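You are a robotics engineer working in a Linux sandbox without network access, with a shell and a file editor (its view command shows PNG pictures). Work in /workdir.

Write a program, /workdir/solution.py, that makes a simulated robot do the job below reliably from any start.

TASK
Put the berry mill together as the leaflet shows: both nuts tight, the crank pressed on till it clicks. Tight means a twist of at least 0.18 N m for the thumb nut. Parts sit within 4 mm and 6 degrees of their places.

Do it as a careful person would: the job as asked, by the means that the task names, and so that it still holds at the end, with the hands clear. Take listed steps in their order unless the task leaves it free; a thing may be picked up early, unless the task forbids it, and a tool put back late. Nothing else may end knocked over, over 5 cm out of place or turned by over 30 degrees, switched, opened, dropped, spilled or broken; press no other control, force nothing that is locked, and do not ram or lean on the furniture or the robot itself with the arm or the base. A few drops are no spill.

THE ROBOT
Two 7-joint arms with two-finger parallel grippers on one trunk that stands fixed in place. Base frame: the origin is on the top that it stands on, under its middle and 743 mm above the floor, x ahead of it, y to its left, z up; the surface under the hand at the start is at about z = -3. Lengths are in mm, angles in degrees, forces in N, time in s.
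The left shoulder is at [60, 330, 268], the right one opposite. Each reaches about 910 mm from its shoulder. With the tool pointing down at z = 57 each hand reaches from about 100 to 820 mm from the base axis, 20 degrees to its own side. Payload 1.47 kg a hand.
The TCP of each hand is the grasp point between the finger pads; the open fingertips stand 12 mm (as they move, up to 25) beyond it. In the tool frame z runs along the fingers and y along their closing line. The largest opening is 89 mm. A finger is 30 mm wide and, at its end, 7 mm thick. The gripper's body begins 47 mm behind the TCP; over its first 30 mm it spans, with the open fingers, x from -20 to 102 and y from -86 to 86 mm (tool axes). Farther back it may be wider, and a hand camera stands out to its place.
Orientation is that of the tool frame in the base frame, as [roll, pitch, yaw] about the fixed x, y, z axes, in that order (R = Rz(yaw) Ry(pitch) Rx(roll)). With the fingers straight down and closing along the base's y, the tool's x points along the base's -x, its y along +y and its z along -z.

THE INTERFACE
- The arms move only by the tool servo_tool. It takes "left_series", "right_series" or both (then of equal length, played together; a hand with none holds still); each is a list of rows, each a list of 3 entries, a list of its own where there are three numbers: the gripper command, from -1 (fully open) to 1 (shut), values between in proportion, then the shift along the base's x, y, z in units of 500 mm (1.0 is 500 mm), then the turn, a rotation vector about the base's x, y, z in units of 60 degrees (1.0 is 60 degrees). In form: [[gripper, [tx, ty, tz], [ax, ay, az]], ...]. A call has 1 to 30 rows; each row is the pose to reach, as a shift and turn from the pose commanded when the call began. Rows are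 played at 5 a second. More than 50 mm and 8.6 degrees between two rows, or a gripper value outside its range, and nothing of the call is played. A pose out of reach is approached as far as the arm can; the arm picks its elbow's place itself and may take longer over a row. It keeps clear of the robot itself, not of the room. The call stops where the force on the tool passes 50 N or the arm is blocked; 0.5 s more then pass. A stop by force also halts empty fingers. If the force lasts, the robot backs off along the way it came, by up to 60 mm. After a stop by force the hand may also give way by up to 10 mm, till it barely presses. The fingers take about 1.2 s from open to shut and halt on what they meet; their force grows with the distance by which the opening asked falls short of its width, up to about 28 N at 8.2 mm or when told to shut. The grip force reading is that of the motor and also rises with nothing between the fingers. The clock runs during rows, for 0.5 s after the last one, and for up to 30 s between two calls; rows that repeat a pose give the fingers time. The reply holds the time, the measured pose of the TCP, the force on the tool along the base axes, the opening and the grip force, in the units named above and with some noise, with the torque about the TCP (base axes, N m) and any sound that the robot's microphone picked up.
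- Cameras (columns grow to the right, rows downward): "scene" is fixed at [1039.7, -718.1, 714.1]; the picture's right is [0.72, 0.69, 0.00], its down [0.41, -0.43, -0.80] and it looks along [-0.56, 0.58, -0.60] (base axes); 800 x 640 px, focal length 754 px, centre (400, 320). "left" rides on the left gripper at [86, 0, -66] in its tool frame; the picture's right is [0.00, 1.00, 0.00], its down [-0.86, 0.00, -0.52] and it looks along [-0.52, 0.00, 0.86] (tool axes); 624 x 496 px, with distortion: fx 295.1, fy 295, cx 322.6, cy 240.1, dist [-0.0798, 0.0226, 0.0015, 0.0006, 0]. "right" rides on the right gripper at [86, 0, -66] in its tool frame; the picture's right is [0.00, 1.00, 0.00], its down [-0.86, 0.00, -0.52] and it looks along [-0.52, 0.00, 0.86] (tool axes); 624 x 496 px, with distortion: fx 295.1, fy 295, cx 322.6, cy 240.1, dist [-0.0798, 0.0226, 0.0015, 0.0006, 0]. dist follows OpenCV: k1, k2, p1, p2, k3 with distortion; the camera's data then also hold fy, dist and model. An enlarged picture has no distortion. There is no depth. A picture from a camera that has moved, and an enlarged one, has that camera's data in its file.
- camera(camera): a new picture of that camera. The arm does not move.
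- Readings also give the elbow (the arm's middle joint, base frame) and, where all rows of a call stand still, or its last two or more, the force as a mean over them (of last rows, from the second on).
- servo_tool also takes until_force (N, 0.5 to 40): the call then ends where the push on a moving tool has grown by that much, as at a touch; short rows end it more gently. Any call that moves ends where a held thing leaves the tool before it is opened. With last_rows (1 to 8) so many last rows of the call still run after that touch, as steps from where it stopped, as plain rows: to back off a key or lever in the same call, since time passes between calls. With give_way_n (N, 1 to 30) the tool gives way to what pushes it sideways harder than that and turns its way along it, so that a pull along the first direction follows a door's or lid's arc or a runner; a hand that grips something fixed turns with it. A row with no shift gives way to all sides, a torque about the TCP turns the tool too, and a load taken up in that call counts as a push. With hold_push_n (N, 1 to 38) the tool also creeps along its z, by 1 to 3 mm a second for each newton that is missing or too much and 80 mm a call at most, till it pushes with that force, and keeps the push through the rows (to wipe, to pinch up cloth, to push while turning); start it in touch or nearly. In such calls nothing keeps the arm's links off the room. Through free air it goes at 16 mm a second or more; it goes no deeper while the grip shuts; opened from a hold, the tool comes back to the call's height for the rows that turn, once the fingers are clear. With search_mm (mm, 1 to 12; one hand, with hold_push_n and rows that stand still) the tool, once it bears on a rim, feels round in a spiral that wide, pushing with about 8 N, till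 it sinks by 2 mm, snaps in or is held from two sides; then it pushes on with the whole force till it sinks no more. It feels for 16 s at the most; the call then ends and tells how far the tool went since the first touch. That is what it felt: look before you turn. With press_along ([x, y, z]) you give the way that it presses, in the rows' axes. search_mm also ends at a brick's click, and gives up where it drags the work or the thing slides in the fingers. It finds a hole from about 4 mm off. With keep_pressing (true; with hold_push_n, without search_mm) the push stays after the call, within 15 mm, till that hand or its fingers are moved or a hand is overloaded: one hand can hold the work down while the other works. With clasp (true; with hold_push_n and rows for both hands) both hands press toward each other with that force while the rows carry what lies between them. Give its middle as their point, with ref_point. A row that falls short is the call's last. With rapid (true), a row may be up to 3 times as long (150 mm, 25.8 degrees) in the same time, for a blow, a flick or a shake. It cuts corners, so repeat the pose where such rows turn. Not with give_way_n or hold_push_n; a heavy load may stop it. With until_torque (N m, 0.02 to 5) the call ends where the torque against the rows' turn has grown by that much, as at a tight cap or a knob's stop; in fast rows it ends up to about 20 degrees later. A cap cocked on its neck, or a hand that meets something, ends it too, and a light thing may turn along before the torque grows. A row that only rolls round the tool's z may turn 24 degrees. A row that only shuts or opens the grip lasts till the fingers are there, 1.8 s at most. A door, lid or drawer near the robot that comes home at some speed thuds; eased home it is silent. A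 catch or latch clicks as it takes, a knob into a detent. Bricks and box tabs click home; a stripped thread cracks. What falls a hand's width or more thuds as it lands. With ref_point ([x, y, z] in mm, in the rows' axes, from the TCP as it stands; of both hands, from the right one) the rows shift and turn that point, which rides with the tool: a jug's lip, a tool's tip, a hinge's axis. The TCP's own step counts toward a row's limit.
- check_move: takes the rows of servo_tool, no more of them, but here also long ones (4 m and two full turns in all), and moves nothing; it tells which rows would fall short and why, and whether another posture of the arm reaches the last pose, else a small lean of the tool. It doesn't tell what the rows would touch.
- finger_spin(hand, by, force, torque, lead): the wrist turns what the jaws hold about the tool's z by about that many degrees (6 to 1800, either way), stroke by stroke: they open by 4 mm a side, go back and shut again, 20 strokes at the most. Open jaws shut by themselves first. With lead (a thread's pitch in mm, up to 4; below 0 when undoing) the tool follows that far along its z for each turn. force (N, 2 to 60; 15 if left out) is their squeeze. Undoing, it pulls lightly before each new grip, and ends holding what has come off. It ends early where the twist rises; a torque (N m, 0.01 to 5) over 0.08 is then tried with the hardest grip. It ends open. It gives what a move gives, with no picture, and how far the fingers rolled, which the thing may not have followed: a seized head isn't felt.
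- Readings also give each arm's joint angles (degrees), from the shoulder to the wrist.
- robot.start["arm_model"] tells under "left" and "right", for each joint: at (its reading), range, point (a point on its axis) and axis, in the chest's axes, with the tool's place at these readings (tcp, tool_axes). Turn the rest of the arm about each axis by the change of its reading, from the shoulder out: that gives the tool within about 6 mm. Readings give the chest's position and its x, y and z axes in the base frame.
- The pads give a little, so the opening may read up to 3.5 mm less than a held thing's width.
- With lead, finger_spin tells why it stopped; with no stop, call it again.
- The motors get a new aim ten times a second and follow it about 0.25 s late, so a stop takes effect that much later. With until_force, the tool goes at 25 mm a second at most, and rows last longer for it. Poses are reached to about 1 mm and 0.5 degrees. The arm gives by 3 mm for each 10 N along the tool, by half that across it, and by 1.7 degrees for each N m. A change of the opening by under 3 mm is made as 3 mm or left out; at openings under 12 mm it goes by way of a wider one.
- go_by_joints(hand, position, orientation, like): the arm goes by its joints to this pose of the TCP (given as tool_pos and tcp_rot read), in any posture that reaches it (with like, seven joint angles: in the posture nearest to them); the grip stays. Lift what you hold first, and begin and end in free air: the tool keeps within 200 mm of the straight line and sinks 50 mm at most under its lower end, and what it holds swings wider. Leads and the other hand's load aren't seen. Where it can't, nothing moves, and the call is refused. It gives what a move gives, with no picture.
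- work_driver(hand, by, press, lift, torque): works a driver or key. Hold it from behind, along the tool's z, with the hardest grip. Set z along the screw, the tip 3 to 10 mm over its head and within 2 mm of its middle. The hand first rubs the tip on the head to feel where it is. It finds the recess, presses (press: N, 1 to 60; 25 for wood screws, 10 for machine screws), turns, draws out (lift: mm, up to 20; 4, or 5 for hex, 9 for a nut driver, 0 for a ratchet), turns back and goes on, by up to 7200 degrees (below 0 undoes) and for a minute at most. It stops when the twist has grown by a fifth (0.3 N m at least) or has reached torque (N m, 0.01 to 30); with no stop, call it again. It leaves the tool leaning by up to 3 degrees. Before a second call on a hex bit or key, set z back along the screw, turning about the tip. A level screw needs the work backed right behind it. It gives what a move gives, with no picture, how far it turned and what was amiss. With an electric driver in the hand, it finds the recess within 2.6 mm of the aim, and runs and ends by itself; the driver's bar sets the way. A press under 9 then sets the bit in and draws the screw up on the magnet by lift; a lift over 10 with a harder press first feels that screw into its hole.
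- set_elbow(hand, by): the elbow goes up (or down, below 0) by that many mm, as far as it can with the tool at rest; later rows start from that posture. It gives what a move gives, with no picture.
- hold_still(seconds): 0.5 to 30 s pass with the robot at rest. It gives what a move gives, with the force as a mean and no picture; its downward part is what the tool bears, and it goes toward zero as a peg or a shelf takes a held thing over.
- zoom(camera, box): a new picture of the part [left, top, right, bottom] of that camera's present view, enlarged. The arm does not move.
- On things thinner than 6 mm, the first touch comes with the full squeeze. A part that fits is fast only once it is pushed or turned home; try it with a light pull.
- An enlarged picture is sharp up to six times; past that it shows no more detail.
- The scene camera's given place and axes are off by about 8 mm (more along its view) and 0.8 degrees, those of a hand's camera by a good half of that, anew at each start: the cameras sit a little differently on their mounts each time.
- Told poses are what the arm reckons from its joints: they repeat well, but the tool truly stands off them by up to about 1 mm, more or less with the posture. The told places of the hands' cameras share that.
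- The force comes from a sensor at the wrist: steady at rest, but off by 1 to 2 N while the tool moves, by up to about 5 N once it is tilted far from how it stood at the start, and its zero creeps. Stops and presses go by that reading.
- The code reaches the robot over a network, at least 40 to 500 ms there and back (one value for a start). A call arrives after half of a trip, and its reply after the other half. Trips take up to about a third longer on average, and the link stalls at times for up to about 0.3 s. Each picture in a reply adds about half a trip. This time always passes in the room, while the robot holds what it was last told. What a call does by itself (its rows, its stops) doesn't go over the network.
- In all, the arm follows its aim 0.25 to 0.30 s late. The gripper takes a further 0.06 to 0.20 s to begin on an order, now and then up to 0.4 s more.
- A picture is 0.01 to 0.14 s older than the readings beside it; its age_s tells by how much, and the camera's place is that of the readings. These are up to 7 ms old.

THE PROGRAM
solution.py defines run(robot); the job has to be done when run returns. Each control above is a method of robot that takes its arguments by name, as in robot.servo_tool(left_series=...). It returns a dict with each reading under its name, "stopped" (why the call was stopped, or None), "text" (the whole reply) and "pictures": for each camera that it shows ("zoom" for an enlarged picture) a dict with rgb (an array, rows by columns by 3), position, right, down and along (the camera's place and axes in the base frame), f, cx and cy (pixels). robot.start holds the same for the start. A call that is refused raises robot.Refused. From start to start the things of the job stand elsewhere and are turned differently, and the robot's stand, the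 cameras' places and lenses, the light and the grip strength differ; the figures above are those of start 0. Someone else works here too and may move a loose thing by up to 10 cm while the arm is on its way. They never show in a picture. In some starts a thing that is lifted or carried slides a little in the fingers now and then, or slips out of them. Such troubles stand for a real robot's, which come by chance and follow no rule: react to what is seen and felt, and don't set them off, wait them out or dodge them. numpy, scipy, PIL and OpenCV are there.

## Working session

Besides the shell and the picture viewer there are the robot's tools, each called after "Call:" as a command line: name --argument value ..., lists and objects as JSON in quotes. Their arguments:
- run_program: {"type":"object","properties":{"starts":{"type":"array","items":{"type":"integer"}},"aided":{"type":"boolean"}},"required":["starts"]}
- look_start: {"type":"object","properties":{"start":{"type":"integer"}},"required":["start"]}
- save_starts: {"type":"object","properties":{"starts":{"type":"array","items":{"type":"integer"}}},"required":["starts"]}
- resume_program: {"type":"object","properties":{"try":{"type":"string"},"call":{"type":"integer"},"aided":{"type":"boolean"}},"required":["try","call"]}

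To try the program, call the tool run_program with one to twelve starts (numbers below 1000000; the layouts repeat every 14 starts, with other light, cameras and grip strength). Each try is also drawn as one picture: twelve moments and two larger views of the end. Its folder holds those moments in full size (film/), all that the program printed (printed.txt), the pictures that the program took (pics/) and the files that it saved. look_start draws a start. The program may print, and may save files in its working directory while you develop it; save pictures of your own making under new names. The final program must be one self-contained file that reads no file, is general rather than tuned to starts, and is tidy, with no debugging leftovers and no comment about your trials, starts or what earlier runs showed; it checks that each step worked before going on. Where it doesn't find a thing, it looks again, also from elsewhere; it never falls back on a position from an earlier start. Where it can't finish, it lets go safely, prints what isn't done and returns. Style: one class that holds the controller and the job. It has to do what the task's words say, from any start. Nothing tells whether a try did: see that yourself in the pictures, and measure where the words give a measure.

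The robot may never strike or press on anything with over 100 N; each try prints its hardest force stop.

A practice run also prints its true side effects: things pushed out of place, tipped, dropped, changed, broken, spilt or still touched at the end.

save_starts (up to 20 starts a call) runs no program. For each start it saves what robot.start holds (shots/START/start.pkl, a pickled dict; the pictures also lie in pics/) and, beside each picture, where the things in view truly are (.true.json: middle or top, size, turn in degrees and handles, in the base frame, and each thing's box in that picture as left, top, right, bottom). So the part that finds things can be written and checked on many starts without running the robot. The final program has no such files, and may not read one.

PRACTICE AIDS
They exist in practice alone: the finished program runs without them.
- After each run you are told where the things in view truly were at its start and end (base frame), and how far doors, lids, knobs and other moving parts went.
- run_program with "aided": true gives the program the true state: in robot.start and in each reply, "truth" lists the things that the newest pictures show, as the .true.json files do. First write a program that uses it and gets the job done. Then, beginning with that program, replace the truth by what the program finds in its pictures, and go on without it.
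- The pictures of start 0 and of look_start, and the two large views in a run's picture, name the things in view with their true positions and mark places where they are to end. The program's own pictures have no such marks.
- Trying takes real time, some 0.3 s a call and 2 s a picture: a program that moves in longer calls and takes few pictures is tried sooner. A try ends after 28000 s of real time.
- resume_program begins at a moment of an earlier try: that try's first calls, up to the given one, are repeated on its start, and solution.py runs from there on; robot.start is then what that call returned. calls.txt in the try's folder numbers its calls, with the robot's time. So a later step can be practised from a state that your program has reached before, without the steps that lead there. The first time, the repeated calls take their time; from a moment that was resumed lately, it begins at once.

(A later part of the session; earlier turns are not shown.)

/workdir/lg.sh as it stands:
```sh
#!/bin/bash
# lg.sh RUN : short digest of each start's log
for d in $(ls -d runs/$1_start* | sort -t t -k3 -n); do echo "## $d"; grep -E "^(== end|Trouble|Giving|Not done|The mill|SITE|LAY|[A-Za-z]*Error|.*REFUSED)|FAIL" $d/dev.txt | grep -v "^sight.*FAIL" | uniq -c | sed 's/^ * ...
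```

Call:
run_program --starts '[0,1,2,3,5,6,7,8,9,10,11,12]' --aided true

```text
start 0: the program ran to its end; ended at 749 s after 342 calls; force stops 0; side effects: none; picture: runs/025_start0/film.png
truly, at the start (base frame, mm): mill frame middle [406.0, 66.0, 64.0], turned -68.0 degrees; juice pan middle [608.0, -76.0, 14.0], turned 23.0 degrees; long-shafted roller middle [179.0, -105.0, 22.0], turned -105.0 degrees; short-shafted roller middle [183.0, -36.0, 22.0], turned -105.0 degrees; bearing cap middle [406.0, -130.0, 10.0], turned 32.0 degrees; bearing cap middle [146.0, 101.0, 10.0], turned -63.0 degrees; wooden hopper middle [829.0, -193.0, 39.0], turned -172.0 degrees; thumb nut middle [47.0, 246.0, 5.0], turned -119.0 degrees; thumb nut middle [201.0, 201.0, 5.0], turned 113.0 degrees; crank middle [664.0, 87.0, 8.0], turned -1.0 degrees; leaflet middle [368.0, 331.0, 130.0], turned -4.0 degrees
truly, at the end (base frame, mm): mill frame middle [391.0, 64.0, 64.0], turned -61.0 degrees; juice pan middle [376.0, 56.0, 28.0], turned -61.0 degrees; long-shafted roller middle [381.0, 42.0, 91.0], turned -151.0 degrees; short-shafted roller middle [408.0, 75.0, 91.0], turned -151.0 degrees; bearing cap middle [363.0, 114.0, 110.0], turned -63.0 degrees; bearing cap middle [420.0, 14.0, 110.0], turned -61.0 degrees; wooden hopper middle [829.0, -193.0, 39.0], turned -172.0 degrees; thumb nut middle [47.0, 246.0, 5.0], turned -119.0 degrees; thumb nut middle [363.0, 115.0, 131.0], turned 168.0 degrees; crank middle [664.0, 87.0, 8.0], turned -1.0 degrees

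start 1: the program ran to its end; ended at 1358 s after 512 calls; force stops 0; side effects: none; picture: runs/025_start1/film.png
truly, at the start (base frame, mm): mill frame middle [244.0, 314.0, 67.0], turned -94.0 degrees; juice pan middle [155.0, 69.0, 16.0], turned -151.0 degrees; long-shafted roller middle [355.0, 517.0, 25.0], turned -163.0 degrees; short-shafted roller middle [417.0, 551.0, 25.0], turned -163.0 degrees; bearing cap middle [401.0, 161.0, 13.0], turned 166.0 degrees; bearing cap middle [106.0, 477.0, 13.0], turned 139.0 degrees; wooden hopper middle [286.0, -164.0, 42.0], turned 142.0 degrees; thumb nut middle [515.0, 546.0, 7.0], turned -178.0 degrees; thumb nut middle [399.0, 259.0, 7.0], turned 128.0 degrees; crank middle [546.0, 14.0, 10.0], turned -108.0 degrees; roller cradle middle [382.0, 540.0, 9.0], turned -73.0 degrees; leaflet middle [636.0, 297.0, 125.0], turned -89.0 degrees
truly, at the end (base frame, mm): mill frame middle [434.0, 215.0, 67.0], turned -91.0 degrees; juice pan middle [417.0, 214.0, 30.0], turned -92.0 degrees; long-shafted roller middle [413.0, 203.0, 94.0], turned 178.0 degrees; short-shafted roller middle [454.0, 213.0, 94.0], turned 179.0 degrees; bearing cap middle [436.0, 274.0, 114.0], turned -92.0 degrees; bearing cap middle [433.0, 157.0, 114.0], turned 89.0 degrees; wooden hopper middle [435.0, 215.0, 137.0], turned -91.0 degrees; thumb nut middle [435.0, 274.0, 134.0], turned -64.0 degrees; thumb nut middle [432.0, 156.0, 134.0], turned -8.0 degrees; crank middle [411.0, 97.0, 64.0], turned -1.0 degrees; roller cradle middle [382.0, 540.0, 9.0], turned -73.0 degrees

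start 2: the program ran to its end; ended at 214 s after 137 calls; force stops 0; side effects: bc idle is still touched; picture: runs/025_start2/film.png
truly, at the start (base frame, mm): mill frame middle [482.0, -92.0, 63.0], turned 94.0 degrees; juice pan middle [342.0, 125.0, 10.0], turned -15.0 degrees; long-shafted roller middle [755.0, 60.0, 19.0], turned 53.0 degrees; short-shafted roller middle [723.0, -6.0, 19.0], turned 53.0 degrees; bearing cap middle [668.0, -223.0, 6.0], turned 8.0 degrees; bearing cap middle [749.0, -132.0, 6.0], turned 136.0 degrees; wooden hopper middle [136.0, 7.0, 37.0], turned 175.0 degrees; thumb nut middle [649.0, -309.0, 1.0], turned 115.0 degrees; thumb nut middle [676.0, -134.0, 1.0], turned 77.0 degrees; crank middle [270.0, -92.0, 4.0], turned 169.0 degrees; leaflet middle [535.0, -443.0, 118.0], turned 175.0 degrees
truly, at the end (base frame, mm): mill frame middle [482.0, -92.0, 63.0], turned 94.0 degrees; juice pan middle [499.0, -93.0, 25.0], turned 94.0 degrees; long-shafted roller middle [755.0, 60.0, 19.0], turned 53.0 degrees; short-shafted roller middle [340.0, -281.0, 535.0], turned -12.0 degrees; bearing cap middle [668.0, -223.0, 6.0], turned 8.0 degrees; bearing cap middle [749.0, -132.0, 6.0], turned 136.0 degrees; wooden hopper middle [136.0, 7.0, 37.0], turned 175.0 degrees; thumb nut middle [649.0, -309.0, 1.0], turned 115.0 degrees; thumb nut middle [676.0, -134.0, 1.0], turned 77.0 degrees; crank middle [270.0, -92.0, 4.0], turned 169.0 degrees

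start 3: the program ran to its end; ended at 1480 s after 688 calls; force stops 0; side effects: none; picture: runs/025_start3/film.png
truly, at the start (base frame, mm): mill frame middle [427.0, 68.0, 59.0], turned 50.0 degrees; juice pan middle [138.0, 161.0, 9.0], turned 24.0 degrees; long-shafted roller middle [545.0, 431.0, 18.0], turned 154.0 degrees; short-shafted roller middle [612.0, 414.0, 18.0], turned 154.0 degrees; bearing cap middle [553.0, 212.0, 5.0], turned 30.0 degrees; bearing cap middle [313.0, 350.0, 5.0], turned -37.0 degrees; wooden hopper middle [95.0, -130.0, 35.0], turned -169.0 degrees; thumb nut middle [571.0, 563.0, 0.0], turned -45.0 degrees; thumb nut middle [689.0, 211.0, 0.0], turned -51.0 degrees; crank middle [229.0, -34.0, 3.0], turned -125.0 degrees; roller cradle middle [580.0, 430.0, 2.0], turned -116.0 degrees
truly, at the end (base frame, mm): mill frame middle [381.0, 117.0, 59.0], turned 48.0 degrees; juice pan middle [393.0, 106.0, 23.0], turned 48.0 degrees; long-shafted roller middle [404.0, 113.0, 87.0], turned -42.0 degrees; short-shafted roller middle [366.0, 130.0, 87.0], turned -42.0 degrees; bearing cap middle [342.0, 73.0, 106.0], turned -132.0 degrees; bearing cap middle [420.0, 161.0, 106.0], turned -132.0 degrees; wooden hopper middle [381.0, 118.0, 129.0], turned -132.0 degrees; thumb nut middle [420.0, 161.0, 127.0], turned -106.0 degrees; thumb nut middle [342.0, 73.0, 127.0], turned 108.0 degrees; crank middle [474.0, 192.0, 56.0], turned -45.0 degrees

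start 5: the program ran to its end; ended at 1152 s after 405 calls; force stops 0; side effects: none; picture: runs/025_start5/film.png
truly, at the start (base frame, mm): mill frame middle [481.0, 83.0, 67.0], turned -165.0 degrees; juice pan middle [638.0, -198.0, 14.0], turned 61.0 degrees; long-shafted roller middle [237.0, -124.0, 23.0], turned -78.0 degrees; short-shafted roller middle [207.0, -57.0, 23.0], turned -78.0 degrees; bearing cap middle [474.0, -147.0, 10.0], turned -91.0 degrees; bearing cap middle [211.0, 90.0, 10.0], turned 61.0 degrees; wooden hopper middle [900.0, 121.0, 41.0], turned -137.0 degrees; thumb nut middle [424.0, 221.0, 5.0], turned -57.0 degrees; thumb nut middle [280.0, 162.0, 5.0], turned 53.0 degrees; crank middle [695.0, 223.0, 8.0], turned 5.0 degrees; leaflet middle [411.0, 362.0, 134.0], turned 2.0 degrees; roller cradle middle [215.0, -94.0, 7.0], turned 12.0 degrees
truly, at the end (base frame, mm): mill frame middle [484.0, 78.0, 67.0], turned -146.0 degrees; juice pan middle [473.0, 91.0, 29.0], turned -146.0 degrees; long-shafted roller middle [461.0, 88.0, 96.0], turned 124.0 degrees; short-shafted roller middle [496.0, 61.0, 96.0], turned -56.0 degrees; bearing cap middle [535.0, 112.0, 116.0], turned 34.0 degrees; bearing cap middle [433.0, 44.0, 116.0], turned -146.0 degrees; wooden hopper middle [484.0, 78.0, 141.0], turned -146.0 degrees; thumb nut middle [535.0, 112.0, 138.0], turned -177.0 degrees; thumb nut middle [433.0, 43.0, 138.0], turned -131.0 degrees; crank middle [369.0, 26.0, 64.0], turned 118.0 degrees

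start 6: the program ran to its end; ended at 1062 s after 413 calls; force stops 0; side effects: none; picture: runs/025_start6/film.png
truly, at the start (base frame, mm): mill frame middle [319.0, 249.0, 61.0], turned 177.0 degrees; juice pan middle [176.0, -64.0, 8.0], turned -81.0 degrees; long-shafted roller middle [215.0, 503.0, 17.0], turned 167.0 degrees; short-shafted roller middle [288.0, 501.0, 17.0], turned 167.0 degrees; bearing cap middle [552.0, 439.0, 4.0], turned -122.0 degrees; bearing cap middle [101.0, 147.0, 4.0], turned -169.0 degrees; wooden hopper middle [427.0, -263.0, 35.0], turned 88.0 degrees; thumb nut middle [312.0, 390.0, -1.0], turned -174.0 degrees; thumb nut middle [410.0, 447.0, -1.0], turned 15.0 degrees; crank middle [383.0, -45.0, 1.0], turned -59.0 degrees; leaflet middle [568.0, 132.0, 131.0], turned -87.0 degrees; roller cradle middle [251.0, 509.0, 0.0], turned -103.0 degrees
truly, at the end (base frame, mm): mill frame middle [319.0, 250.0, 61.0], turned 177.0 degrees; juice pan middle [321.0, 267.0, 23.0], turned 176.0 degrees; long-shafted roller middle [307.0, 272.0, 89.0], turned 87.0 degrees; short-shafted roller middle [318.0, 230.0, 89.0], turned 86.0 degrees; bearing cap middle [381.0, 247.0, 109.0], turned 175.0 degrees; bearing cap middle [259.0, 254.0, 109.0], turned 176.0 degrees; wooden hopper middle [318.0, 250.0, 133.0], turned -4.0 degrees; thumb nut middle [258.0, 254.0, 130.0], turned 115.0 degrees; thumb nut middle [380.0, 246.0, 130.0], turned 80.0 degrees; crank middle [197.0, 279.0, 58.0], turned 86.0 degrees; roller cradle middle [252.0, 509.0, 0.0], turned -103.0 degrees

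start 7: the program ran to its end; ended at 1212 s after 489 calls; force stops 0; side effects: none; picture: runs/025_start7/film.png
truly, at the start (base frame, mm): mill frame middle [404.0, 14.0, 68.0], turned 46.0 degrees; juice pan middle [272.0, 144.0, 15.0], turned 46.0 degrees; long-shafted roller middle [508.0, 390.0, 25.0], turned 130.0 degrees; short-shafted roller middle [564.0, 345.0, 25.0], turned 130.0 degrees; bearing cap middle [347.0, 199.0, 12.0], turned 49.0 degrees; bearing cap middle [292.0, 366.0, 12.0], turned 59.0 degrees; wooden hopper middle [139.0, -83.0, 42.0], turned -51.0 degrees; thumb nut middle [519.0, 106.0, 6.0], turned -15.0 degrees; thumb nut middle [682.0, 445.0, 6.0], turned 26.0 degrees; crank middle [273.0, -129.0, 9.0], turned -141.0 degrees; leaflet middle [593.0, -99.0, 135.0], turned -137.0 degrees; roller cradle middle [540.0, 373.0, 8.0], turned -140.0 degrees
truly, at the end (base frame, mm): mill frame middle [363.0, 103.0, 68.0], turned 37.0 degrees; juice pan middle [372.0, 89.0, 30.0], turned 37.0 degrees; long-shafted roller middle [385.0, 95.0, 96.0], turned -53.0 degrees; short-shafted roller middle [350.0, 119.0, 96.0], turned 127.0 degrees; bearing cap middle [411.0, 140.0, 116.0], turned -143.0 degrees; bearing cap middle [315.0, 67.0, 116.0], turned 34.0 degrees; wooden hopper middle [363.0, 104.0, 140.0], turned -144.0 degrees; thumb nut middle [314.0, 67.0, 137.0], turned 71.0 degrees; thumb nut middle [411.0, 139.0, 137.0], turned -92.0 degrees; crank middle [473.0, 159.0, 65.0], turned -53.0 degrees

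start 8: the program ran to its end; ended at 644 s after 433 calls; force stops 0; side effects: none; picture: runs/025_start8/film.png
truly, at the start (base frame, mm): mill frame middle [491.0, -247.0, 66.0], turned 8.0 degrees; juice pan middle [603.0, -43.0, 15.0], turned 129.0 degrees; long-shafted roller middle [277.0, -122.0, 24.0], turned -84.0 degrees; short-shafted roller middle [255.0, -56.0, 24.0], turned -84.0 degrees; bearing cap middle [412.0, -42.0, 12.0], turned -56.0 degrees; bearing cap middle [189.0, 75.0, 12.0], turned 18.0 degrees; wooden hopper middle [912.0, -210.0, 41.0], turned -112.0 degrees; thumb nut middle [329.0, -276.0, 6.0], turned -137.0 degrees; thumb nut middle [540.0, 95.0, 6.0], turned 21.0 degrees; crank middle [851.0, -69.0, 9.0], turned -6.0 degrees; leaflet middle [613.0, 232.0, 127.0], turned -7.0 degrees; roller cradle middle [259.0, -91.0, 8.0], turned 6.0 degrees
truly, at the end (base frame, mm): mill frame middle [491.0, -247.0, 66.0], turned 8.0 degrees; juice pan middle [493.0, -263.0, 29.0], turned 8.0 degrees; long-shafted roller middle [656.0, -36.0, 16.0], turned -120.0 degrees; short-shafted roller middle [255.0, -56.0, 24.0], turned -84.0 degrees; bearing cap middle [412.0, -42.0, 12.0], turned -56.0 degrees; bearing cap middle [189.0, 75.0, 12.0], turned 18.0 degrees; wooden hopper middle [912.0, -210.0, 41.0], turned -112.0 degrees; thumb nut middle [329.0, -276.0, 6.0], turned -137.0 degrees; thumb nut middle [540.0, 95.0, 6.0], turned 21.0 degrees; crank middle [851.0, -69.0, 9.0], turned -6.0 degrees

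start 9: the program did not end by itself; ended at 137 s after 72 calls; force stops 0; side effects: none; picture: runs/025_start9/film.png
truly, at the start (base frame, mm): mill frame middle [157.0, -66.0, 65.0], turned -108.0 degrees; juice pan middle [372.0, -201.0, 15.0], turned 122.0 degrees; long-shafted roller middle [189.0, 137.0, 24.0], turned -164.0 degrees; short-shafted roller middle [251.0, 169.0, 24.0], turned -164.0 degrees; bearing cap middle [337.0, 155.0, 11.0], turned -19.0 degrees; bearing cap middle [429.0, 63.0, 11.0], turned -158.0 degrees; wooden hopper middle [189.0, -540.0, 41.0], turned 178.0 degrees; thumb nut middle [489.0, -35.0, 6.0], turned 18.0 degrees; thumb nut middle [270.0, -113.0, 6.0], turned 98.0 degrees; crank middle [256.0, -379.0, 9.0], turned -74.0 degrees; leaflet middle [620.0, -234.0, 131.0], turned -107.0 degrees
truly, at the end (base frame, mm): mill frame middle [157.0, -66.0, 65.0], turned -108.0 degrees; juice pan middle [372.0, -201.0, 15.0], turned 122.0 degrees; long-shafted roller middle [189.0, 137.0, 24.0], turned -164.0 degrees; short-shafted roller middle [251.0, 169.0, 24.0], turned -164.0 degrees; bearing cap middle [337.0, 155.0, 11.0], turned -19.0 degrees; bearing cap middle [429.0, 63.0, 11.0], turned -158.0 degrees; wooden hopper middle [189.0, -540.0, 41.0], turned 178.0 degrees; thumb nut middle [489.0, -35.0, 6.0], turned 18.0 degrees; thumb nut middle [270.0, -113.0, 6.0], turned 98.0 degrees; crank middle [256.0, -379.0, 9.0], turned -74.0 degrees; roller cradle middle [216.0, 159.0, 8.0], turned -74.0 degrees; leaflet middle [620.0, -234.0, 131.0], turned -107.0 degrees

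start 10: the program did not end by itself; ended at 77 s after 41 calls; force stops 0; side effects: none; picture: runs/025_start10/film.png
truly, at the start (base frame, mm): mill frame middle [149.0, 70.0, 62.0], turned 106.0 degrees; juice pan middle [369.0, -387.0, 13.0], turned -92.0 degrees; long-shafted roller middle [198.0, 307.0, 21.0], turned -163.0 degrees; short-shafted roller middle [258.0, 341.0, 21.0], turned -163.0 degrees; bearing cap middle [379.0, 247.0, 9.0], turned -2.0 degrees; bearing cap middle [448.0, 198.0, 9.0], turned -134.0 degrees; wooden hopper middle [474.0, 23.0, 38.0], turned -51.0 degrees; thumb nut middle [524.0, 258.0, 4.0], turned -58.0 degrees; thumb nut middle [379.0, 579.0, 4.0], turned 138.0 degrees; crank middle [402.0, -217.0, 7.0], turned -107.0 degrees; leaflet middle [682.0, 114.0, 124.0], turned -83.0 degrees; roller cradle middle [224.0, 330.0, 6.0], turned -73.0 degrees
truly, at the end (base frame, mm): mill frame middle [149.0, 70.0, 62.0], turned 106.0 degrees; juice pan middle [369.0, -387.0, 13.0], turned -92.0 degrees; long-shafted roller middle [198.0, 307.0, 21.0], turned -163.0 degrees; short-shafted roller middle [258.0, 341.0, 21.0], turned -163.0 degrees; bearing cap middle [379.0, 247.0, 9.0], turned -2.0 degrees; bearing cap middle [448.0, 198.0, 9.0], turned -134.0 degrees; wooden hopper middle [474.0, 23.0, 38.0], turned -51.0 degrees; thumb nut middle [524.0, 258.0, 4.0], turned -58.0 degrees; thumb nut middle [379.0, 579.0, 4.0], turned 138.0 degrees; crank middle [402.0, -217.0, 7.0], turned -107.0 degrees; roller cradle middle [224.0, 330.0, 6.0], turned -73.0 degrees; leaflet middle [682.0, 114.0, 124.0], turned -83.0 degrees

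start 11: the program ran to its end; ended at 1251 s after 450 calls; force stops 0; side effects: none; picture: runs/025_start11/film.png
truly, at the start (base frame, mm): mill frame middle [522.0, -68.0, 65.0], turned 170.0 degrees; juice pan middle [556.0, -291.0, 16.0], turned 22.0 degrees; long-shafted roller middle [220.0, -71.0, 25.0], turned -101.0 degrees; short-shafted roller middle [219.0, -3.0, 25.0], turned -101.0 degrees; bearing cap middle [129.0, 129.0, 12.0], turned 151.0 degrees; bearing cap middle [260.0, 133.0, 12.0], turned 110.0 degrees; wooden hopper middle [845.0, -253.0, 41.0], turned 143.0 degrees; thumb nut middle [506.0, 92.0, 7.0], turned -141.0 degrees; thumb nut middle [310.0, -235.0, 7.0], turned -121.0 degrees; crank middle [730.0, -113.0, 10.0], turned 17.0 degrees; roller cradle middle [213.0, -38.0, 9.0], turned -11.0 degrees; leaflet middle [536.0, 246.0, 130.0], turned -21.0 degrees
truly, at the end (base frame, mm): mill frame middle [526.0, -70.0, 65.0], turned 169.0 degrees; juice pan middle [528.0, -54.0, 30.0], turned 169.0 degrees; long-shafted roller middle [518.0, -49.0, 92.0], turned 79.0 degrees; short-shafted roller middle [522.0, -90.0, 92.0], turned 79.0 degrees; bearing cap middle [470.0, -60.0, 111.0], turned -13.0 degrees; bearing cap middle [582.0, -81.0, 111.0], turned -11.0 degrees; wooden hopper middle [526.0, -71.0, 134.0], turned -11.0 degrees; thumb nut middle [582.0, -81.0, 131.0], turned -6.0 degrees; thumb nut middle [469.0, -60.0, 131.0], turned -92.0 degrees; crank middle [416.0, -29.0, 63.0], turned -49.0 degrees

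start 12: the program ran to its end; ended at 1166 s after 448 calls; force stops 0; side effects: none; picture: runs/025_start12/film.png
truly, at the start (base frame, mm): mill frame middle [355.0, -199.0, 62.0], turned -85.0 degrees; juice pan middle [469.0, -398.0, 12.0], turned -15.0 degrees; long-shafted roller middle [122.0, -81.0, 21.0], turned -158.0 degrees; short-shafted roller middle [180.0, -41.0, 21.0], turned -158.0 degrees; bearing cap middle [23.0, 148.0, 8.0], turned -62.0 degrees; bearing cap middle [320.0, 16.0, 8.0], turned -128.0 degrees; wooden hopper middle [604.0, -566.0, 38.0], turned -135.0 degrees; thumb nut middle [276.0, 97.0, 3.0], turned -115.0 degrees; thumb nut middle [363.0, 49.0, 3.0], turned 78.0 degrees; crank middle [693.0, -88.0, 5.0], turned -60.0 degrees; leaflet middle [505.0, 165.0, 128.0], turned -39.0 degrees; roller cradle middle [147.0, -55.0, 5.0], turned -68.0 degrees
truly, at the end (base frame, mm): mill frame middle [430.0, -200.0, 62.0], turned -91.0 degrees; juice pan middle [413.0, -200.0, 26.0], turned -91.0 degrees; long-shafted roller middle [410.0, -212.0, 90.0], turned 179.0 degrees; short-shafted roller middle [451.0, -200.0, 90.0], turned -1.0 degrees; bearing cap middle [430.0, -258.0, 109.0], turned -93.0 degrees; bearing cap middle [431.0, -140.0, 109.0], turned 87.0 degrees; wooden hopper middle [431.0, -199.0, 133.0], turned -91.0 degrees; thumb nut middle [430.0, -258.0, 130.0], turned -125.0 degrees; thumb nut middle [431.0, -141.0, 130.0], turned 23.0 degrees; crank middle [408.0, -318.0, 59.0], turned 179.0 degrees
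```

```bash
cd /workdir && ./lg.sh 025; cat runs/025_start9/printed.txt runs/025_start10/printed.txt | tail; tail -2 runs/025_start9/dev.txt | cut -c1-200
```

```text
## runs/025_start0
check_seat nut FAIL sup [0.47, 0.4, 0.37, 0.4, 0.98, 0.51, 0.43] off [-1.4 -4.2  1.7 -0.4  1.2  0.3] err [-0.1  0.6 -0.5] yaw 41.2
Trouble: the nut is not in its seat.
7 Trouble: the nut is stuck.
Giving up: a step keeps failing.
Not done: nut, nut, hopper, crank, pressing the crank on.
== end | call 342 t 749.1 real 1001 sim 867 cpu 56
## runs/025_start1
SITE [244. 313.],-94->[444. 213.],-94
LAY [355.   0.  -0.]
LAY [310.  90.  -0.]
LAY [181.  34.  -0.]
Trouble: no hand finds a free way to the work.
LAY [169.  34.  -0.]
The mill is put together.
== end | call 512 t 1357.5 real 1614 sim 1414 cpu 106
## runs/025_start2
116 REFUSED go_by_joints it found no way there; nothing moved [ 462. -100.  197.] [ 24.  -2.   1. 127.  16.  52. 101.]
117 REFUSED servo_tool row 1 steps farther than a row can; nothing moved 0 0
Trouble: row 1 steps farther than a row can; nothing moved.
LAY [490. 180.  11.]
118 REFUSED go_by_joints it found no way there; nothing moved [501. 175. 152.] [ 46.  36.   0.  82.  12.  52. 130.]
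119 REFUSED servo_tool row 1 steps farther than a row can; nothing moved 0 0
Trouble: row 1 steps farther than a row can; nothing moved.
LAY [490. 180.  11.]
120 REFUSED go_by_joints it found no way there; nothing moved [496. 176. 149.] [ 47.  36.   0.  83.  12.  52. 130.]
121 REFUSED servo_tool row 1 steps farther than a row can; nothing moved 0 0
Trouble: row 1 steps farther than a row can; nothing moved.
LAY [490. 180.  11.]
122 REFUSED go_by_joints it found no way there; nothing moved [555. 134. 177.] [ 41.  37.  -1.  76.  12.  59. 124.]
123 REFUSED servo_tool row 1 steps farther than a row can; nothing moved 0 0
Trouble: row 1 steps farther than a row can; nothing moved.
LAY [490. 180.  11.]
124 REFUSED go_by_joints it found no way there; nothing moved [493. 172. 155.] [ 47.  34.   0.  85.  12.  52. 130.]
125 REFUSED servo_tool row 1 steps farther than a row can; nothing moved 0 0
Trouble: row 1 steps farther than a row can; nothing moved.
LAY [490. 180.  11.]
126 REFUSED go_by_joints it found no way there; nothing moved [498. 166. 152.] [ 46.  34.   0.  85.  12.  51. 129.]
127 REFUSED servo_tool row 1 steps farther than a row can; nothing moved 0 0
Trouble: row 1 steps farther than a row can; nothing moved.
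LAY [490. 180.  11.]
128 REFUSED go_by_joints it found no way there; nothing moved [493. 175. 148.] [ 47.  35.   0.  84.  12.  51. 130.]
129 REFUSED servo_tool row 1 steps farther than a row can; nothing moved 0 0
Trouble: row 1 steps farther than a row can; nothing moved.
LAY [490. 180.  11.]
130 REFUSED go_by_joints it found no way there; nothing moved [512. 167. 157.] [ 45.  36.  -0.  81.  12.  54. 129.]
131 REFUSED servo_tool row 1 steps farther than a row can; nothing moved 0 0
Trouble: row 1 steps farther than a row can; nothing moved.
Giving up: a step keeps failing.
LAY [490. 180.  11.]
132 REFUSED go_by_joints it found no way there; nothing moved [494. 166. 155.] [ 46.  33.   0.  86.  12.  51. 130.]
133 REFUSED servo_tool row 1 steps farther than a row can; nothing moved 0 0
LAY [490. 180.  11.]
134 REFUSED go_by_joints it found no way there; nothing moved [508. 166. 147.] [ 45.  36.  -0.  83.  12.  52. 129.]
135 REFUSED servo_tool row 1 steps farther than a row can; nothing moved 0 0
Not done: short roller, long roller, cap, cap, nut, nut, hopper, crank, pressing the crank on.
== end | call 137 t 213.6 real 341 sim 194 cpu 50
## runs/025_start3
SITE [427.  69.],50->[377. 119.],50
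Trouble: the pan slipped out of the fingers.
Trouble: the pan stopped the open fingers.
Trouble: the short roller slid in the fingers.
Trouble: the short roller has slipped out of the fingers.
Trouble: no hand finds a free way to the work.
LAY [ 400. -135.    9.]
Trouble: the short roller slid in the fingers.
Trouble: the short roller has slipped out of the fingers.
Trouble: the nut slipped out of the fingers.
LAY [531. 264.   4.]
LAY [535. 277.   4.]
LAY [531. 264.   4.]
LAY [535. 277.   4.]
LAY [531. 264.   4.]
Trouble: the nut cannot be picked up for fitting.
LAY [539. 276.   4.]
Trouble: the nut slipped out of the fingers.
The mill is put together.
== end | call 688 t 1479.9 real 1788 sim 1521 cpu 143
## runs/025_start5
SITE [481.  83.],-165->[481.  83.],-145
The mill is put together.
== end | call 405 t 1151.3 real 1407 sim 1213 cpu 87
## runs/025_start6
The mill is put together.
== end | call 413 t 1061.9 real 1375 sim 1235 cpu 61
## runs/025_start7
70 REFUSED go_by_joints it found no way there; nothing moved [  92. -417.  544.] [-36. -52.  -3.  97.  -9. 132. -29.]
SITE [404.  14.],46->[354. 114.],46
LAY [ 310. -302.   -2.]
LAY [265. 225.  -2.]
The mill is put together.
== end | call 489 t 1211.7 real 1510 sim 1311 cpu 92
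## runs/025_start8
Trouble: the short roller does not go into its seat.
LAY [670. -45.  16.]
Trouble: the short roller does not go into its seat.
LAY [670. -45.  16.]
Trouble: the short roller does not go into its seat.
LAY [580. -45.  16.]
Trouble: the short roller does not go into its seat.
LAY [580. -45.  16.]
Trouble: the short roller does not go into its seat.
LAY [670. -45.  16.]
Trouble: the short roller slipped out of the fingers.
Trouble: the short roller does not go into its seat.
LAY [580. -45.  16.]
Trouble: the short roller does not go into its seat.
Giving up: a step keeps failing.
LAY [670. -45.  16.]
Not done: short roller, long roller, cap, cap, nut, nut, hopper, crank, pressing the crank on.
== end | call 433 t 644.0 real 825 sim 703 cpu 55
## runs/025_start9
SITE [157. -66.],-108->[257. -66.],-128
## runs/025_start10
## runs/025_start11
Trouble: the hopper does not go into its seat.
LAY [ 310. -270.   -1.]
LAY [754.   4.   9.]
The mill is put together.
== end | call 450 t 1250.8 real 1544 sim 1401 cpu 65
## runs/025_start12
SITE [ 355. -199.],-85->[ 455. -199.],-85
Trouble: no hand finds a free way to the work.
LAY [ 658. -315.   -6.]
Trouble: the pan slipped out of the fingers.
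The mill is put together.
== end | call 448 t 1165.9 real 1593 sim 1374 cpu 102
== place_frame  | call 72 t 137.1 real 213 sim 119 cpu 33
SITE [157. -66.],-108->[257. -66.],-128
```

```bash
cd /workdir && ls runs/025_start10; tail -3 runs/025_start10/calls.txt | cut -c1-200; cat /sys/fs/cgroup/memory.events /sys/fs/cgroup/memory.peak /sys/fs/cgroup/memory.max 2>&1 | head; dmesg 2>&1 | tail -3; free -m | head -2; sed -n '/== fit short/,/^Trouble/p' runs/025_start2/dev.txt | tail -9 | cut -c1-200; grep "^close" runs/025_start8/dev.txt | head -4 | cut -c1-150
```

```text
calls.txt
dev.txt
film
film.png
pics
printed.txt
solution.py
39 75.7 s go_by_joints
40 76.2 s zoom
41 76.9 s zoom
cat: /sys/fs/cgroup/memory.events: No such file or directory
cat: /sys/fs/cgroup/memory.peak: No such file or directory
cat: /sys/fs/cgroup/memory.max: No such file or directory
bash: line 73: dmesg: command not found
               total        used        free      shared  buff/cache   available
Mem:            3984         342        3266          13         603        3642
 . 110 servo {'until_f': 8}  r [721.0, -2.8, 37.5] F [-0.9, -0.5, 0.0] w 63.2 q [30, 67, 2, 46, -17, 62, -105]  
sight #23 short roller ok moved 0.2 0.4 sup [0.74] agr [0.84 1.  ] err [ 1.4  0.2 -0.3] yaw 0.1 tilt 90
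 . 112 servo   r [720.8, -2.8, 37.5] F [-1.0, -0.6, 0.3] w 37.5 q [30, 67, 2, 46, -17, 62, -105]  
 . 113 servo {'until_f': 12}  r [720.4, -3.6, 57.1] F [-0.8, -0.5, -1.8] w 37.5 q [29, 65, 2, 46, -17, 64, -106]  
 . 114 servo   r [696.6, 15.1, 154.0] F [-1.0, -0.7, -1.4] w 37.5 q [31, 56, 3, 46, -17, 73, -106]  
check_hold #24 short roller ok moved 3.5 1.6 sup [0.75, 0.5, 0.43, 0.64, 0.58, 0.8] agr [0.73 1.  ] err [ 3.9 -1.9 -3.7] yaw -4.9 tilt 89
116 REFUSED go_by_joints it found no way there; nothing moved [ 462. -100.  197.] [ 24.  -2.   1. 127.  16.  52. 101.]
117 REFUSED servo_tool row 1 steps farther than a row can; nothing moved 0 0
Trouble: row 1 steps farther than a row can; nothing moved.
close #1 hopper [0.76, 0.17, 0.15, 0.15] err [-0.2 -0.4 -0.1] yaw -0.7 tilt 0 up 1.0
close #2 pan [0.81, 0.68, 0.34, 0.3] err [-0.3 -1.3  0.1] yaw 0.1 tilt 0 up 1.0
close #3 rollers [0.68, 0.3] at [245.2 -90.1  20.2] up 1.0
close #4 crank [0.74, 0.22, 0.07, 0.01] err [-0.2 -0.3 -0. ] yaw 0.4 tilt 90 up -0.0
```

```bash
cd /workdir && sed -n '/== fit nut/,/^Trouble/p' runs/025_start0/dev.txt | sed "s/{'by.*0}//" | cut -c1-190 | awk 'NR>18' | (head -14; echo ...; tail -32 | grep -v go_by)
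```

```text
 . 219 servo   r [384.5, 120.0, 179.1] F [0.2, 0.5, 0.2] w 24.1 q [50, 18, 5, 102, -2, 59, -116]  
sight #67 frame ok moved 0.3 0.1 sup [0.89] agr [0.9  0.46] err [-0.1 -0.  -0.8] yaw -0.1 tilt 0
check_hold #68 nut ok moved 0.5 0.1 sup [0.97, 0.97, 0.97, 0.64, 0.57, 0.69] agr [0.72 0.98] err [ 0.4  0.  -0.6] yaw 11.9 tilt 0
 . 222 servo {'until_f': 4}  r [383.6, 120.6, 179.3] F [-0.1, 0.2, 0.5] w 24.1 q [50, 18, 5, 102, -2, 59, -116]  
 . 223 servo {'until_f': 3.0} STOP r [383.3, 120.1, 157.9] F [-0.3, -0.3, 1.5] w 23.4 q [50, 20, 5, 104, -2, 56, -116]  ["stopped in row 11 (right hand): the force on the tool changed by as 
 . 224 servo {'until_f': 3.0} STOP r [383.3, 120.1, 157.9] F [-0.5, -0.7, 1.2] w 23.4 q [50, 20, 5, 104, -2, 56, -116]  ["stopped in row 3 (right hand): the force on the tool changed by as m
 . 225 servo {'hold_pu': 6, 'search_': 4, 'press_a': [-0.0, 0.0, -1.0]}  r [378.7, 119.1, 156.5] F [-5.4, -6.0, 13.1] w 22.8 q [49, 20, 7, 104, -3, 57, -116]  ['the right tool went since the
 . 226 finge   r [381.7, 118.5, 148.5] F [-0.3, 0.5, 0.4] w 34.6 q [55, 21, -1, 103, 0, 57, 51]  ['fingers rolled: 170.0', 'strokes: 2']
 . 227 servo   r [380.6, 119.4, 148.2] F [-0.4, 0.2, 0.5] w 34.6 q [34, 22, 23, 104, -10, 57, -111]  
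 . 228 finge   r [379.4, 119.1, 148.3] F [-0.3, 0.6, 0.2] w 35.3 q [48, 20, 7, 104, -3, 56, 54]  ['fingers rolled: 170.0', 'strokes: 2']
 . 229 servo   r [380.2, 119.4, 148.1] F [-0.1, 0.0, 0.3] w 35.3 q [26, 23, 33, 104, -16, 57, -108]  
 . 230 finge   r [379.4, 119.2, 148.6] F [-0.5, 0.1, 0.6] w 36.0 q [47, 20, 9, 104, -4, 56, 55]  ['fingers rolled: 170.0', 'strokes: 2']
 . 231 servo   r [379.6, 119.5, 147.8] F [-0.4, 0.5, 1.0] w 36.0 q [22, 25, 38, 104, -18, 58, -106]  
 . 232 finge   r [380.2, 119.1, 148.7] F [-0.5, 0.4, 0.6] w 36.0 q [44, 21, 12, 104, -6, 56, 56]  ['fingers rolled: 170.0', 'strokes: 2']
...
, 41, 104, -20, 58, -105]  
 . 252 finge  STOP r [379.5, 119.3, 148.7] F [0.2, 0.7, 0.5] w 34.3 q [24, 24, 35, 104, -16, 57, -74]  ['fingers rolled: 20.0', 'strokes: 2', 'stopped: the twist at the wrist rose to the tor
 . 253 servo   r [379.5, 119.3, 148.6] F [0.0, 0.7, 0.5] w 39.5 q [24, 24, 35, 104, -16, 57, -74]  
 . 254 servo   r [379.6, 119.4, 208.6] F [-0.3, 0.7, 0.5] w 39.5 q [23, 20, 37, 99, -13, 66, -76]  
seatview #69
   no: sup [0.47, 0.4, 0.37, 0.4, 0.98, 0.51, 0.43] lost False [-1.4 -4.2  1.7 -0.4  1.2  0.3]
check_seat nut FAIL sup [0.47, 0.4, 0.37, 0.4, 0.98, 0.51, 0.43] off [-1.4 -4.2  1.7 -0.4  1.2  0.3] err [-0.1  0.6 -0.5] yaw 41.2 tilt 0
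Trouble: the nut is not in its seat.
```

```bash
cd /workdir && grep -h "search_" runs/025_start*/dev.txt | grep "'hold_pu': 6" | sed "s/.*} //; s/q \[[^]]*\]//; s/the [a-z]* tool went since the first touch//; s/stopped in row//; s/ hand//" | cut -c1-190; echo; sed -n '/== fit hopper/,/^Trouble/p' runs/025_start11/dev.txt | sed "s/q \[[^]]*\]//; s/\[.stopped in row.*asked.*//" | cut -c1-230 | awk 'NR>15' | head -16
```

```text
 r [378.7, 119.1, 156.5] F [-5.4, -6.0, 13.1] w 22.8   [': [-4.5, -0.6, -1.1]']
 l [434.0, 274.3, 161.1] F [3.5, -5.9, 6.6] w 24.4   [': [-0.9, 0.3, -0.5]']
 l [432.5, 157.0, 161.6] F [-6.2, -6.1, 6.7] w 22.8   [': [0.2, 0.3, -0.3]']
STOP r [577.6, -78.1, 156.4] F [0.9, 0.6, 0.9] w 23.6   [': [-0.2, -0.3, -0.3]', ' 4 (right): it sank and bears again, or is held from two sides']
 l [465.6, -56.6, 157.1] F [4.2, -4.4, 8.3] w 23.9   [': [-0.3, 0.5, -0.9]']
 l [431.9, -140.4, 157.9] F [11.5, 0.7, 2.3] w 22.9   [': [-2.5, 0.9, -0.4]']
 r [429.4, -259.8, 156.0] F [11.1, -2.0, 2.2] w 24.4   [': [-3.2, -1.0, -0.5]']
STOP l [341.4, 74.0, 153.6] F [1.1, -0.1, 0.5] w 22.8   [': [-1.1, 0.1, 0.1]', ' 4 (left): it sank and bears again, or is held from two sides']
STOP l [419.3, 160.6, 152.0] F [-0.8, 0.1, 0.2] w 23.5   [': [-3.4, 0.4, -2.9]', ' 4 (left): it sank and bears again, or is held from two sides']
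STOP r [534.8, 111.6, 165.9] F [1.2, 0.5, 1.1] w 25.2   [': [-0.3, -1.0, 0.2]', ' 4 (right): it sank and bears again, or is held from two sides']
STOP r [431.7, 43.5, 166.0] F [0.4, -1.4, 1.6] w 25.7   [': [-0.7, 0.2, 0.0]', ' 4 (right): it sank and bears again, or is held from two sides']
 l [378.1, 246.5, 158.0] F [3.4, -0.1, 1.2] w 23.5   [': [-0.9, 1.0, -0.5]']
 l [256.5, 256.3, 158.5] F [0.1, -12.4, 3.4] w 23.5   [': [-0.2, 3.4, -0.2]']
 r [314.9, 67.0, 164.4] F [-1.9, -5.6, 11.3] w 24.8   [': [0.2, 0.0, -0.7]']
STOP l [410.7, 139.0, 166.0] F [0.4, 1.3, 0.9] w 23.7   [': [-0.2, 0.0, -0.1]', ' 4 (left): it sank and bears again, or is held from two sides']

check_hold #86 hopper ok moved 0.8 0.6 sup [0.93, 0.45, 0.55, 0.62, 0.5, 0.6] agr [0.95 0.82] err [-0.6  0.5 -1.3] yaw 0.2 tilt 0
 . 317 go_by   r [558.7, -71.1, 258.9] F [0.6, 0.4, -1.3] w 7.1   
begin right cost 0.1 open 12 z [-0.04 -0.26 -0.97]
sight #87 frame ok moved 0.0 0.0 sup [] agr [0.9  0.16] err [-0.3  0.3 -0.9] yaw -0.3 tilt 0
check_hold #88 hopper ok moved 0.3 0.2 sup [0.9, 0.43, 0.51, 0.88, 0.58, 0.63] agr [0.95 0.83] err [ 0.6 -1.  -1.2] yaw -0.4 tilt 1
 . 320 servo   r [559.8, -71.2, 222.0] F [0.7, 0.5, -1.4] w 7.1   
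sight #89 frame ok moved 0.0 0.0 sup [] agr [0.93 0.13] err [-0.3  0.3 -0.9] yaw -0.3 tilt 0
check_hold #90 hopper ok moved 0.9 0.1 sup [0.9, 0.48, 0.5, 0.57, 0.63, 0.66] agr [0.95 0.82] err [ 0.7 -0.5 -1. ] yaw -0.4 tilt 0
 . 323 servo {'until_f': 4}  r [560.4, -72.2, 222.9] F [0.3, 0.6, -1.3] w 7.1   
 . 324 servo {'until_f': 3.0} STOP r [561.0, -71.8, 186.4] F [0.4, 0.1, -0.5] w 7.8   
 . 325 servo {'until_f': 3.0} STOP r [560.3, -71.6, 186.6] F [0.2, 0.8, -1.1] w 7.1   
 . 326 servo {'hold_pu': 5, 'search_': 4, 'press_a': [-0.0, 0.0, -1.0]} STOP r [565.1, -71.9, 180.7] F [1.6, 0.0, 0.3] w 7.8   ['the right tool went since the first touch: [3.8, 0.2, -5.3]', 'stopped in row 4 (right hand): it sank
 . 327 servo   r [559.5, -71.0, 258.2] F [0.6, 0.3, -1.5] w 7.8   
 . 328 servo   r [559.5, -71.2, 222.3] F [0.7, 0.5, -1.2] w 7.8   
sight #91 frame ok moved 0.0 0.0 sup [] agr [0.9  0.13] err [-0.3  0.3 -0.9] yaw -0.3 tilt 0
check_hold #92 hopper ok moved 0.2 0.2 sup [0.89, 0.47, 0.48, 0.54, 0.59, 0.62] agr [0.95 0.83] err [ 1.  -0.7 -1.2] yaw -0.3 tilt 1
```

```bash
cd /workdir && for s in 1 3 12; do grep -B7 "^Trouble: no hand" runs/025_start$s/dev.txt | grep -v "^sight" | tail -4| cut -c1-170; grep -B25 "^Trouble: no hand" runs/025_start$s/dev.txt | grep "^begin" | tail -1; done; echo; grep -h "^check_seat" runs/025_start*/dev.txt | sed 's/check_seat //; s/ yaw.*//; s/  */ /g' | sort | awk '{print}' | grep "^pan\|^crank\|^hopper" | cut -c1-140
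```

```text
 . 181 servo {'until_f': 12}  r [141.2, 100.9, 60.5] F [-0.4, 0.1, -1.2] w 13.2 q [77, 10, 2, 135, -1, 34, -41]  
 . 182 servo   r [141.7, 100.3, 160.5] F [0.0, 0.4, -0.8] w 13.2 q [76, -1, 4, 130, 0, 51, -41]  
check_hold #41 pan ok moved 3.9 2.9 sup [0.61, 0.57, 0.65, 0.65, 0.63, 0.61] agr [0.82 0.38] err [ 1.7  0.2 -3.1] yaw 0.3 tilt 0
Trouble: no hand finds a free way to the work.
begin right cost 3.7 open 38 z [ 0.  0. -1.]
 . 219 servo {'until_f': 12}  l [612.5, 417.9, 48.6] F [0.3, 0.3, -1.1] w 35.2 q [-10, 30, 1, 107, -1, 43, -124]  
 . 220 servo   l [612.2, 418.2, 148.3] F [0.6, 0.1, -1.3] w 35.2 q [-11, 21, 2, 103, -1, 56, -124]  
check_hold #51 short roller ok moved 6.4 1.5 sup [0.68, 0.41, 0.6, 0.4, 0.63, 0.6] agr [0.87 1.  ] err [ 0.7  0.9 -3.6] yaw 0.6 tilt 90
Trouble: no hand finds a free way to the work.
begin left cost 0.6 open 62 z [-0. -0. -1.]
 . 96 servo {'until_f': 12}  r [452.1, -462.2, 59.1] F [0.0, -0.2, -0.7] w 13.3 q [-19, 7, 0, 140, 0, 32, 86]  
 . 97 servo   r [452.0, -461.7, 159.5] F [0.1, 0.0, -1.0] w 13.3 q [-19, -6, 0, 135, 0, 50, 86]  
check_hold #18 pan ok moved 3.9 3.0 sup [0.55, 0.52, 0.54, 0.73, 0.56, 0.72] agr [0.83 0.38] err [-0.3 -1.4 -3.6] yaw 0.2 tilt 0
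Trouble: no hand finds a free way to the work.
begin right cost 4.1 open 38 z [-0. -0. -1.]

crank ok sup [0.51, 0.98, 0.94, 0.49, 0.97, 0.34, 0.56] off [ 0.2 -0.7 1.1 -1.2 2.4 3. ] err [ 4.8 -2. 1. ]
crank ok sup [0.62, 0.88, 0.5, 0.39, 0.9, 0.55, 0.53] off [ 4.1 -0.7 1.5 -2.6 5.1 -2. ] err [2.8 2.8 1. ]
crank ok sup [0.74, 0.56, 0.82, 0.35, 0.85, 0.58, 0.43] off [ 5.7 0.3 1.4 3.9 3.1 -0. ] err [1.1 1.7 0.3]
crank ok sup [0.78, 0.7, 0.82, 0.64, 0.79, 0.7, 0.41] off [ 5.8 -0.5 0.4 -2.8 3.6 -1.9] err [-0.5 -0.4 -2. ]
crank ok sup [0.8, 0.97, 0.97, 0.97, 0.97, 0.72, 0.38] off [ 5.9 0.4 0.1 -2.6 3.5 0.2] err [ 0.7 -1.6 -1.1]
crank ok sup [0.85, 0.61, 0.72, 0.52, 0.75, 0.47, 0.46] off [ 6.4 -0.2 -0.2 -0.6 3.2 1.9] err [ 1.3 0.5 -0.1]
crank ok sup [0.88, 0.83, 0.82, 0.85, 0.82, 0.65, 0.43] off [ 7.4 -0.3 -0.1 0.6 4.8 -0.3] err [-0.2 -0.3 -1.6]
hopper ok sup [0.27, 0.92, 0.92, 0.92, 0.93, 0.93, 0.56] off [-1.1 -0.4 0.2 0.1 -0. 0.3] err [-1. -0.1 -1.5]
hopper ok sup [0.43, 0.96, 0.96, 0.96, 0.98, 0.98, 0.62] off [ 0.1 -1.6 -0.3 0. -0.1 -1. ] err [-0.1 -0.1 -1.1]
hopper ok sup [0.57, 0.92, 0.92, 0.93, 0.95, 0.95, 0.71] off [-0.4 -0.2 -0.5 -0.1 -0.3 0.2] err [-0. -0.8 -0.2]
hopper ok sup [0.58, 0.97, 0.97, 0.97, 0.98, 0.98, 0.7] off [ 0.4 0.8 0.1 0. 0.1 -0.3] err [-1.4 0.3 -0.8]
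hopper ok sup [0.7, 0.94, 0.94, 0.94, 0.96, 0.96, 0.5] off [-0.5 0.5 0. 0.2 0.1 -0.2] err [ 0.1 -1.2 -1.4]
hopper ok sup [0.71, 0.94, 0.94, 0.94, 0.94, 0.94, 0.41] off [ 0.7 0.3 -0.4 0.2 0. -0.2] err [-1.3 0. -1.5]
hopper ok sup [0.78, 0.96, 0.96, 0.96, 0.99, 0.69, 0.56] off [ 0.5 0.4 -0.1 0. -0.1 0.1] err [ 0.9 -0.2 -0.4]
pan ok sup [0.63, 0.85, 0.84, 0.85, 0.89, 0.94, 0.64] off [ 0.5 -0.7 -0.2 -0. -0.1 0. ] err [ 0.5 -0.6 -3. ]
pan ok sup [0.64, 0.84, 0.83, 0.83, 0.89, 0.89, 0.75] off [ 1. -0.1 1.3 0. -0. 0. ] err [-0.4 0.7 -1.1]
pan ok sup [0.67, 0.62, 0.71, 0.7, 0.71, 0.65, 0.58] off [-0.4 -1.5 2.9 -0.4 0. 0.9] err [ 1.8 0.2 -0.6]
pan ok sup [0.72, 0.79, 0.78, 0.77, 0.83, 0.83, 0.72] off [ 1.3 -0.7 1.1 0. -0.1 -0.3] err [-0.5 -0.5 -2. ]
pan ok sup [0.76, 0.7, 0.7, 0.7, 0.74, 0.77, 0.51] off [ 0.9 -0.3 1.6 0.1 -0. 0.1] err [ 2.7 1.2 -0.2]
pan ok sup [0.76, 0.71, 0.71, 0.67, 0.76, 0.76, 0.56] off [-1.2 0.2 2. -0.2 -0.1 -0.3] err [-0. 2. -1.2]
pan ok sup [0.76, 0.76, 0.77, 0.73, 0.72, 0.74, 0.34] off [-0.8 -0.3 0.5 -0.1 -0. -0.6] err [-1.4 -0.3 -2.9]
pan ok sup [0.8, 0.83, 0.83, 0.69, 0.76, 0.81, 0.65] off [-1.2 1.3 0.4 -0. -0.1 -0.4] err [-0.9 0.5 -2.2]
pan ok sup [0.82, 0.81, 0.8, 0.78, 0.81, 0.74, 0.53] off [ 0.4 0. 0.9 0.1 -0.1 0.1] err [ 1.5 0.5 -2.2]
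pan ok sup [0.9, 0.78, 0.79, 0.81, 0.81, 0.83, 0.57] off [-0.7 -1.3 1.6 -0.4 0. -0. ] err [ 0.4 0.2 -0.1]
```

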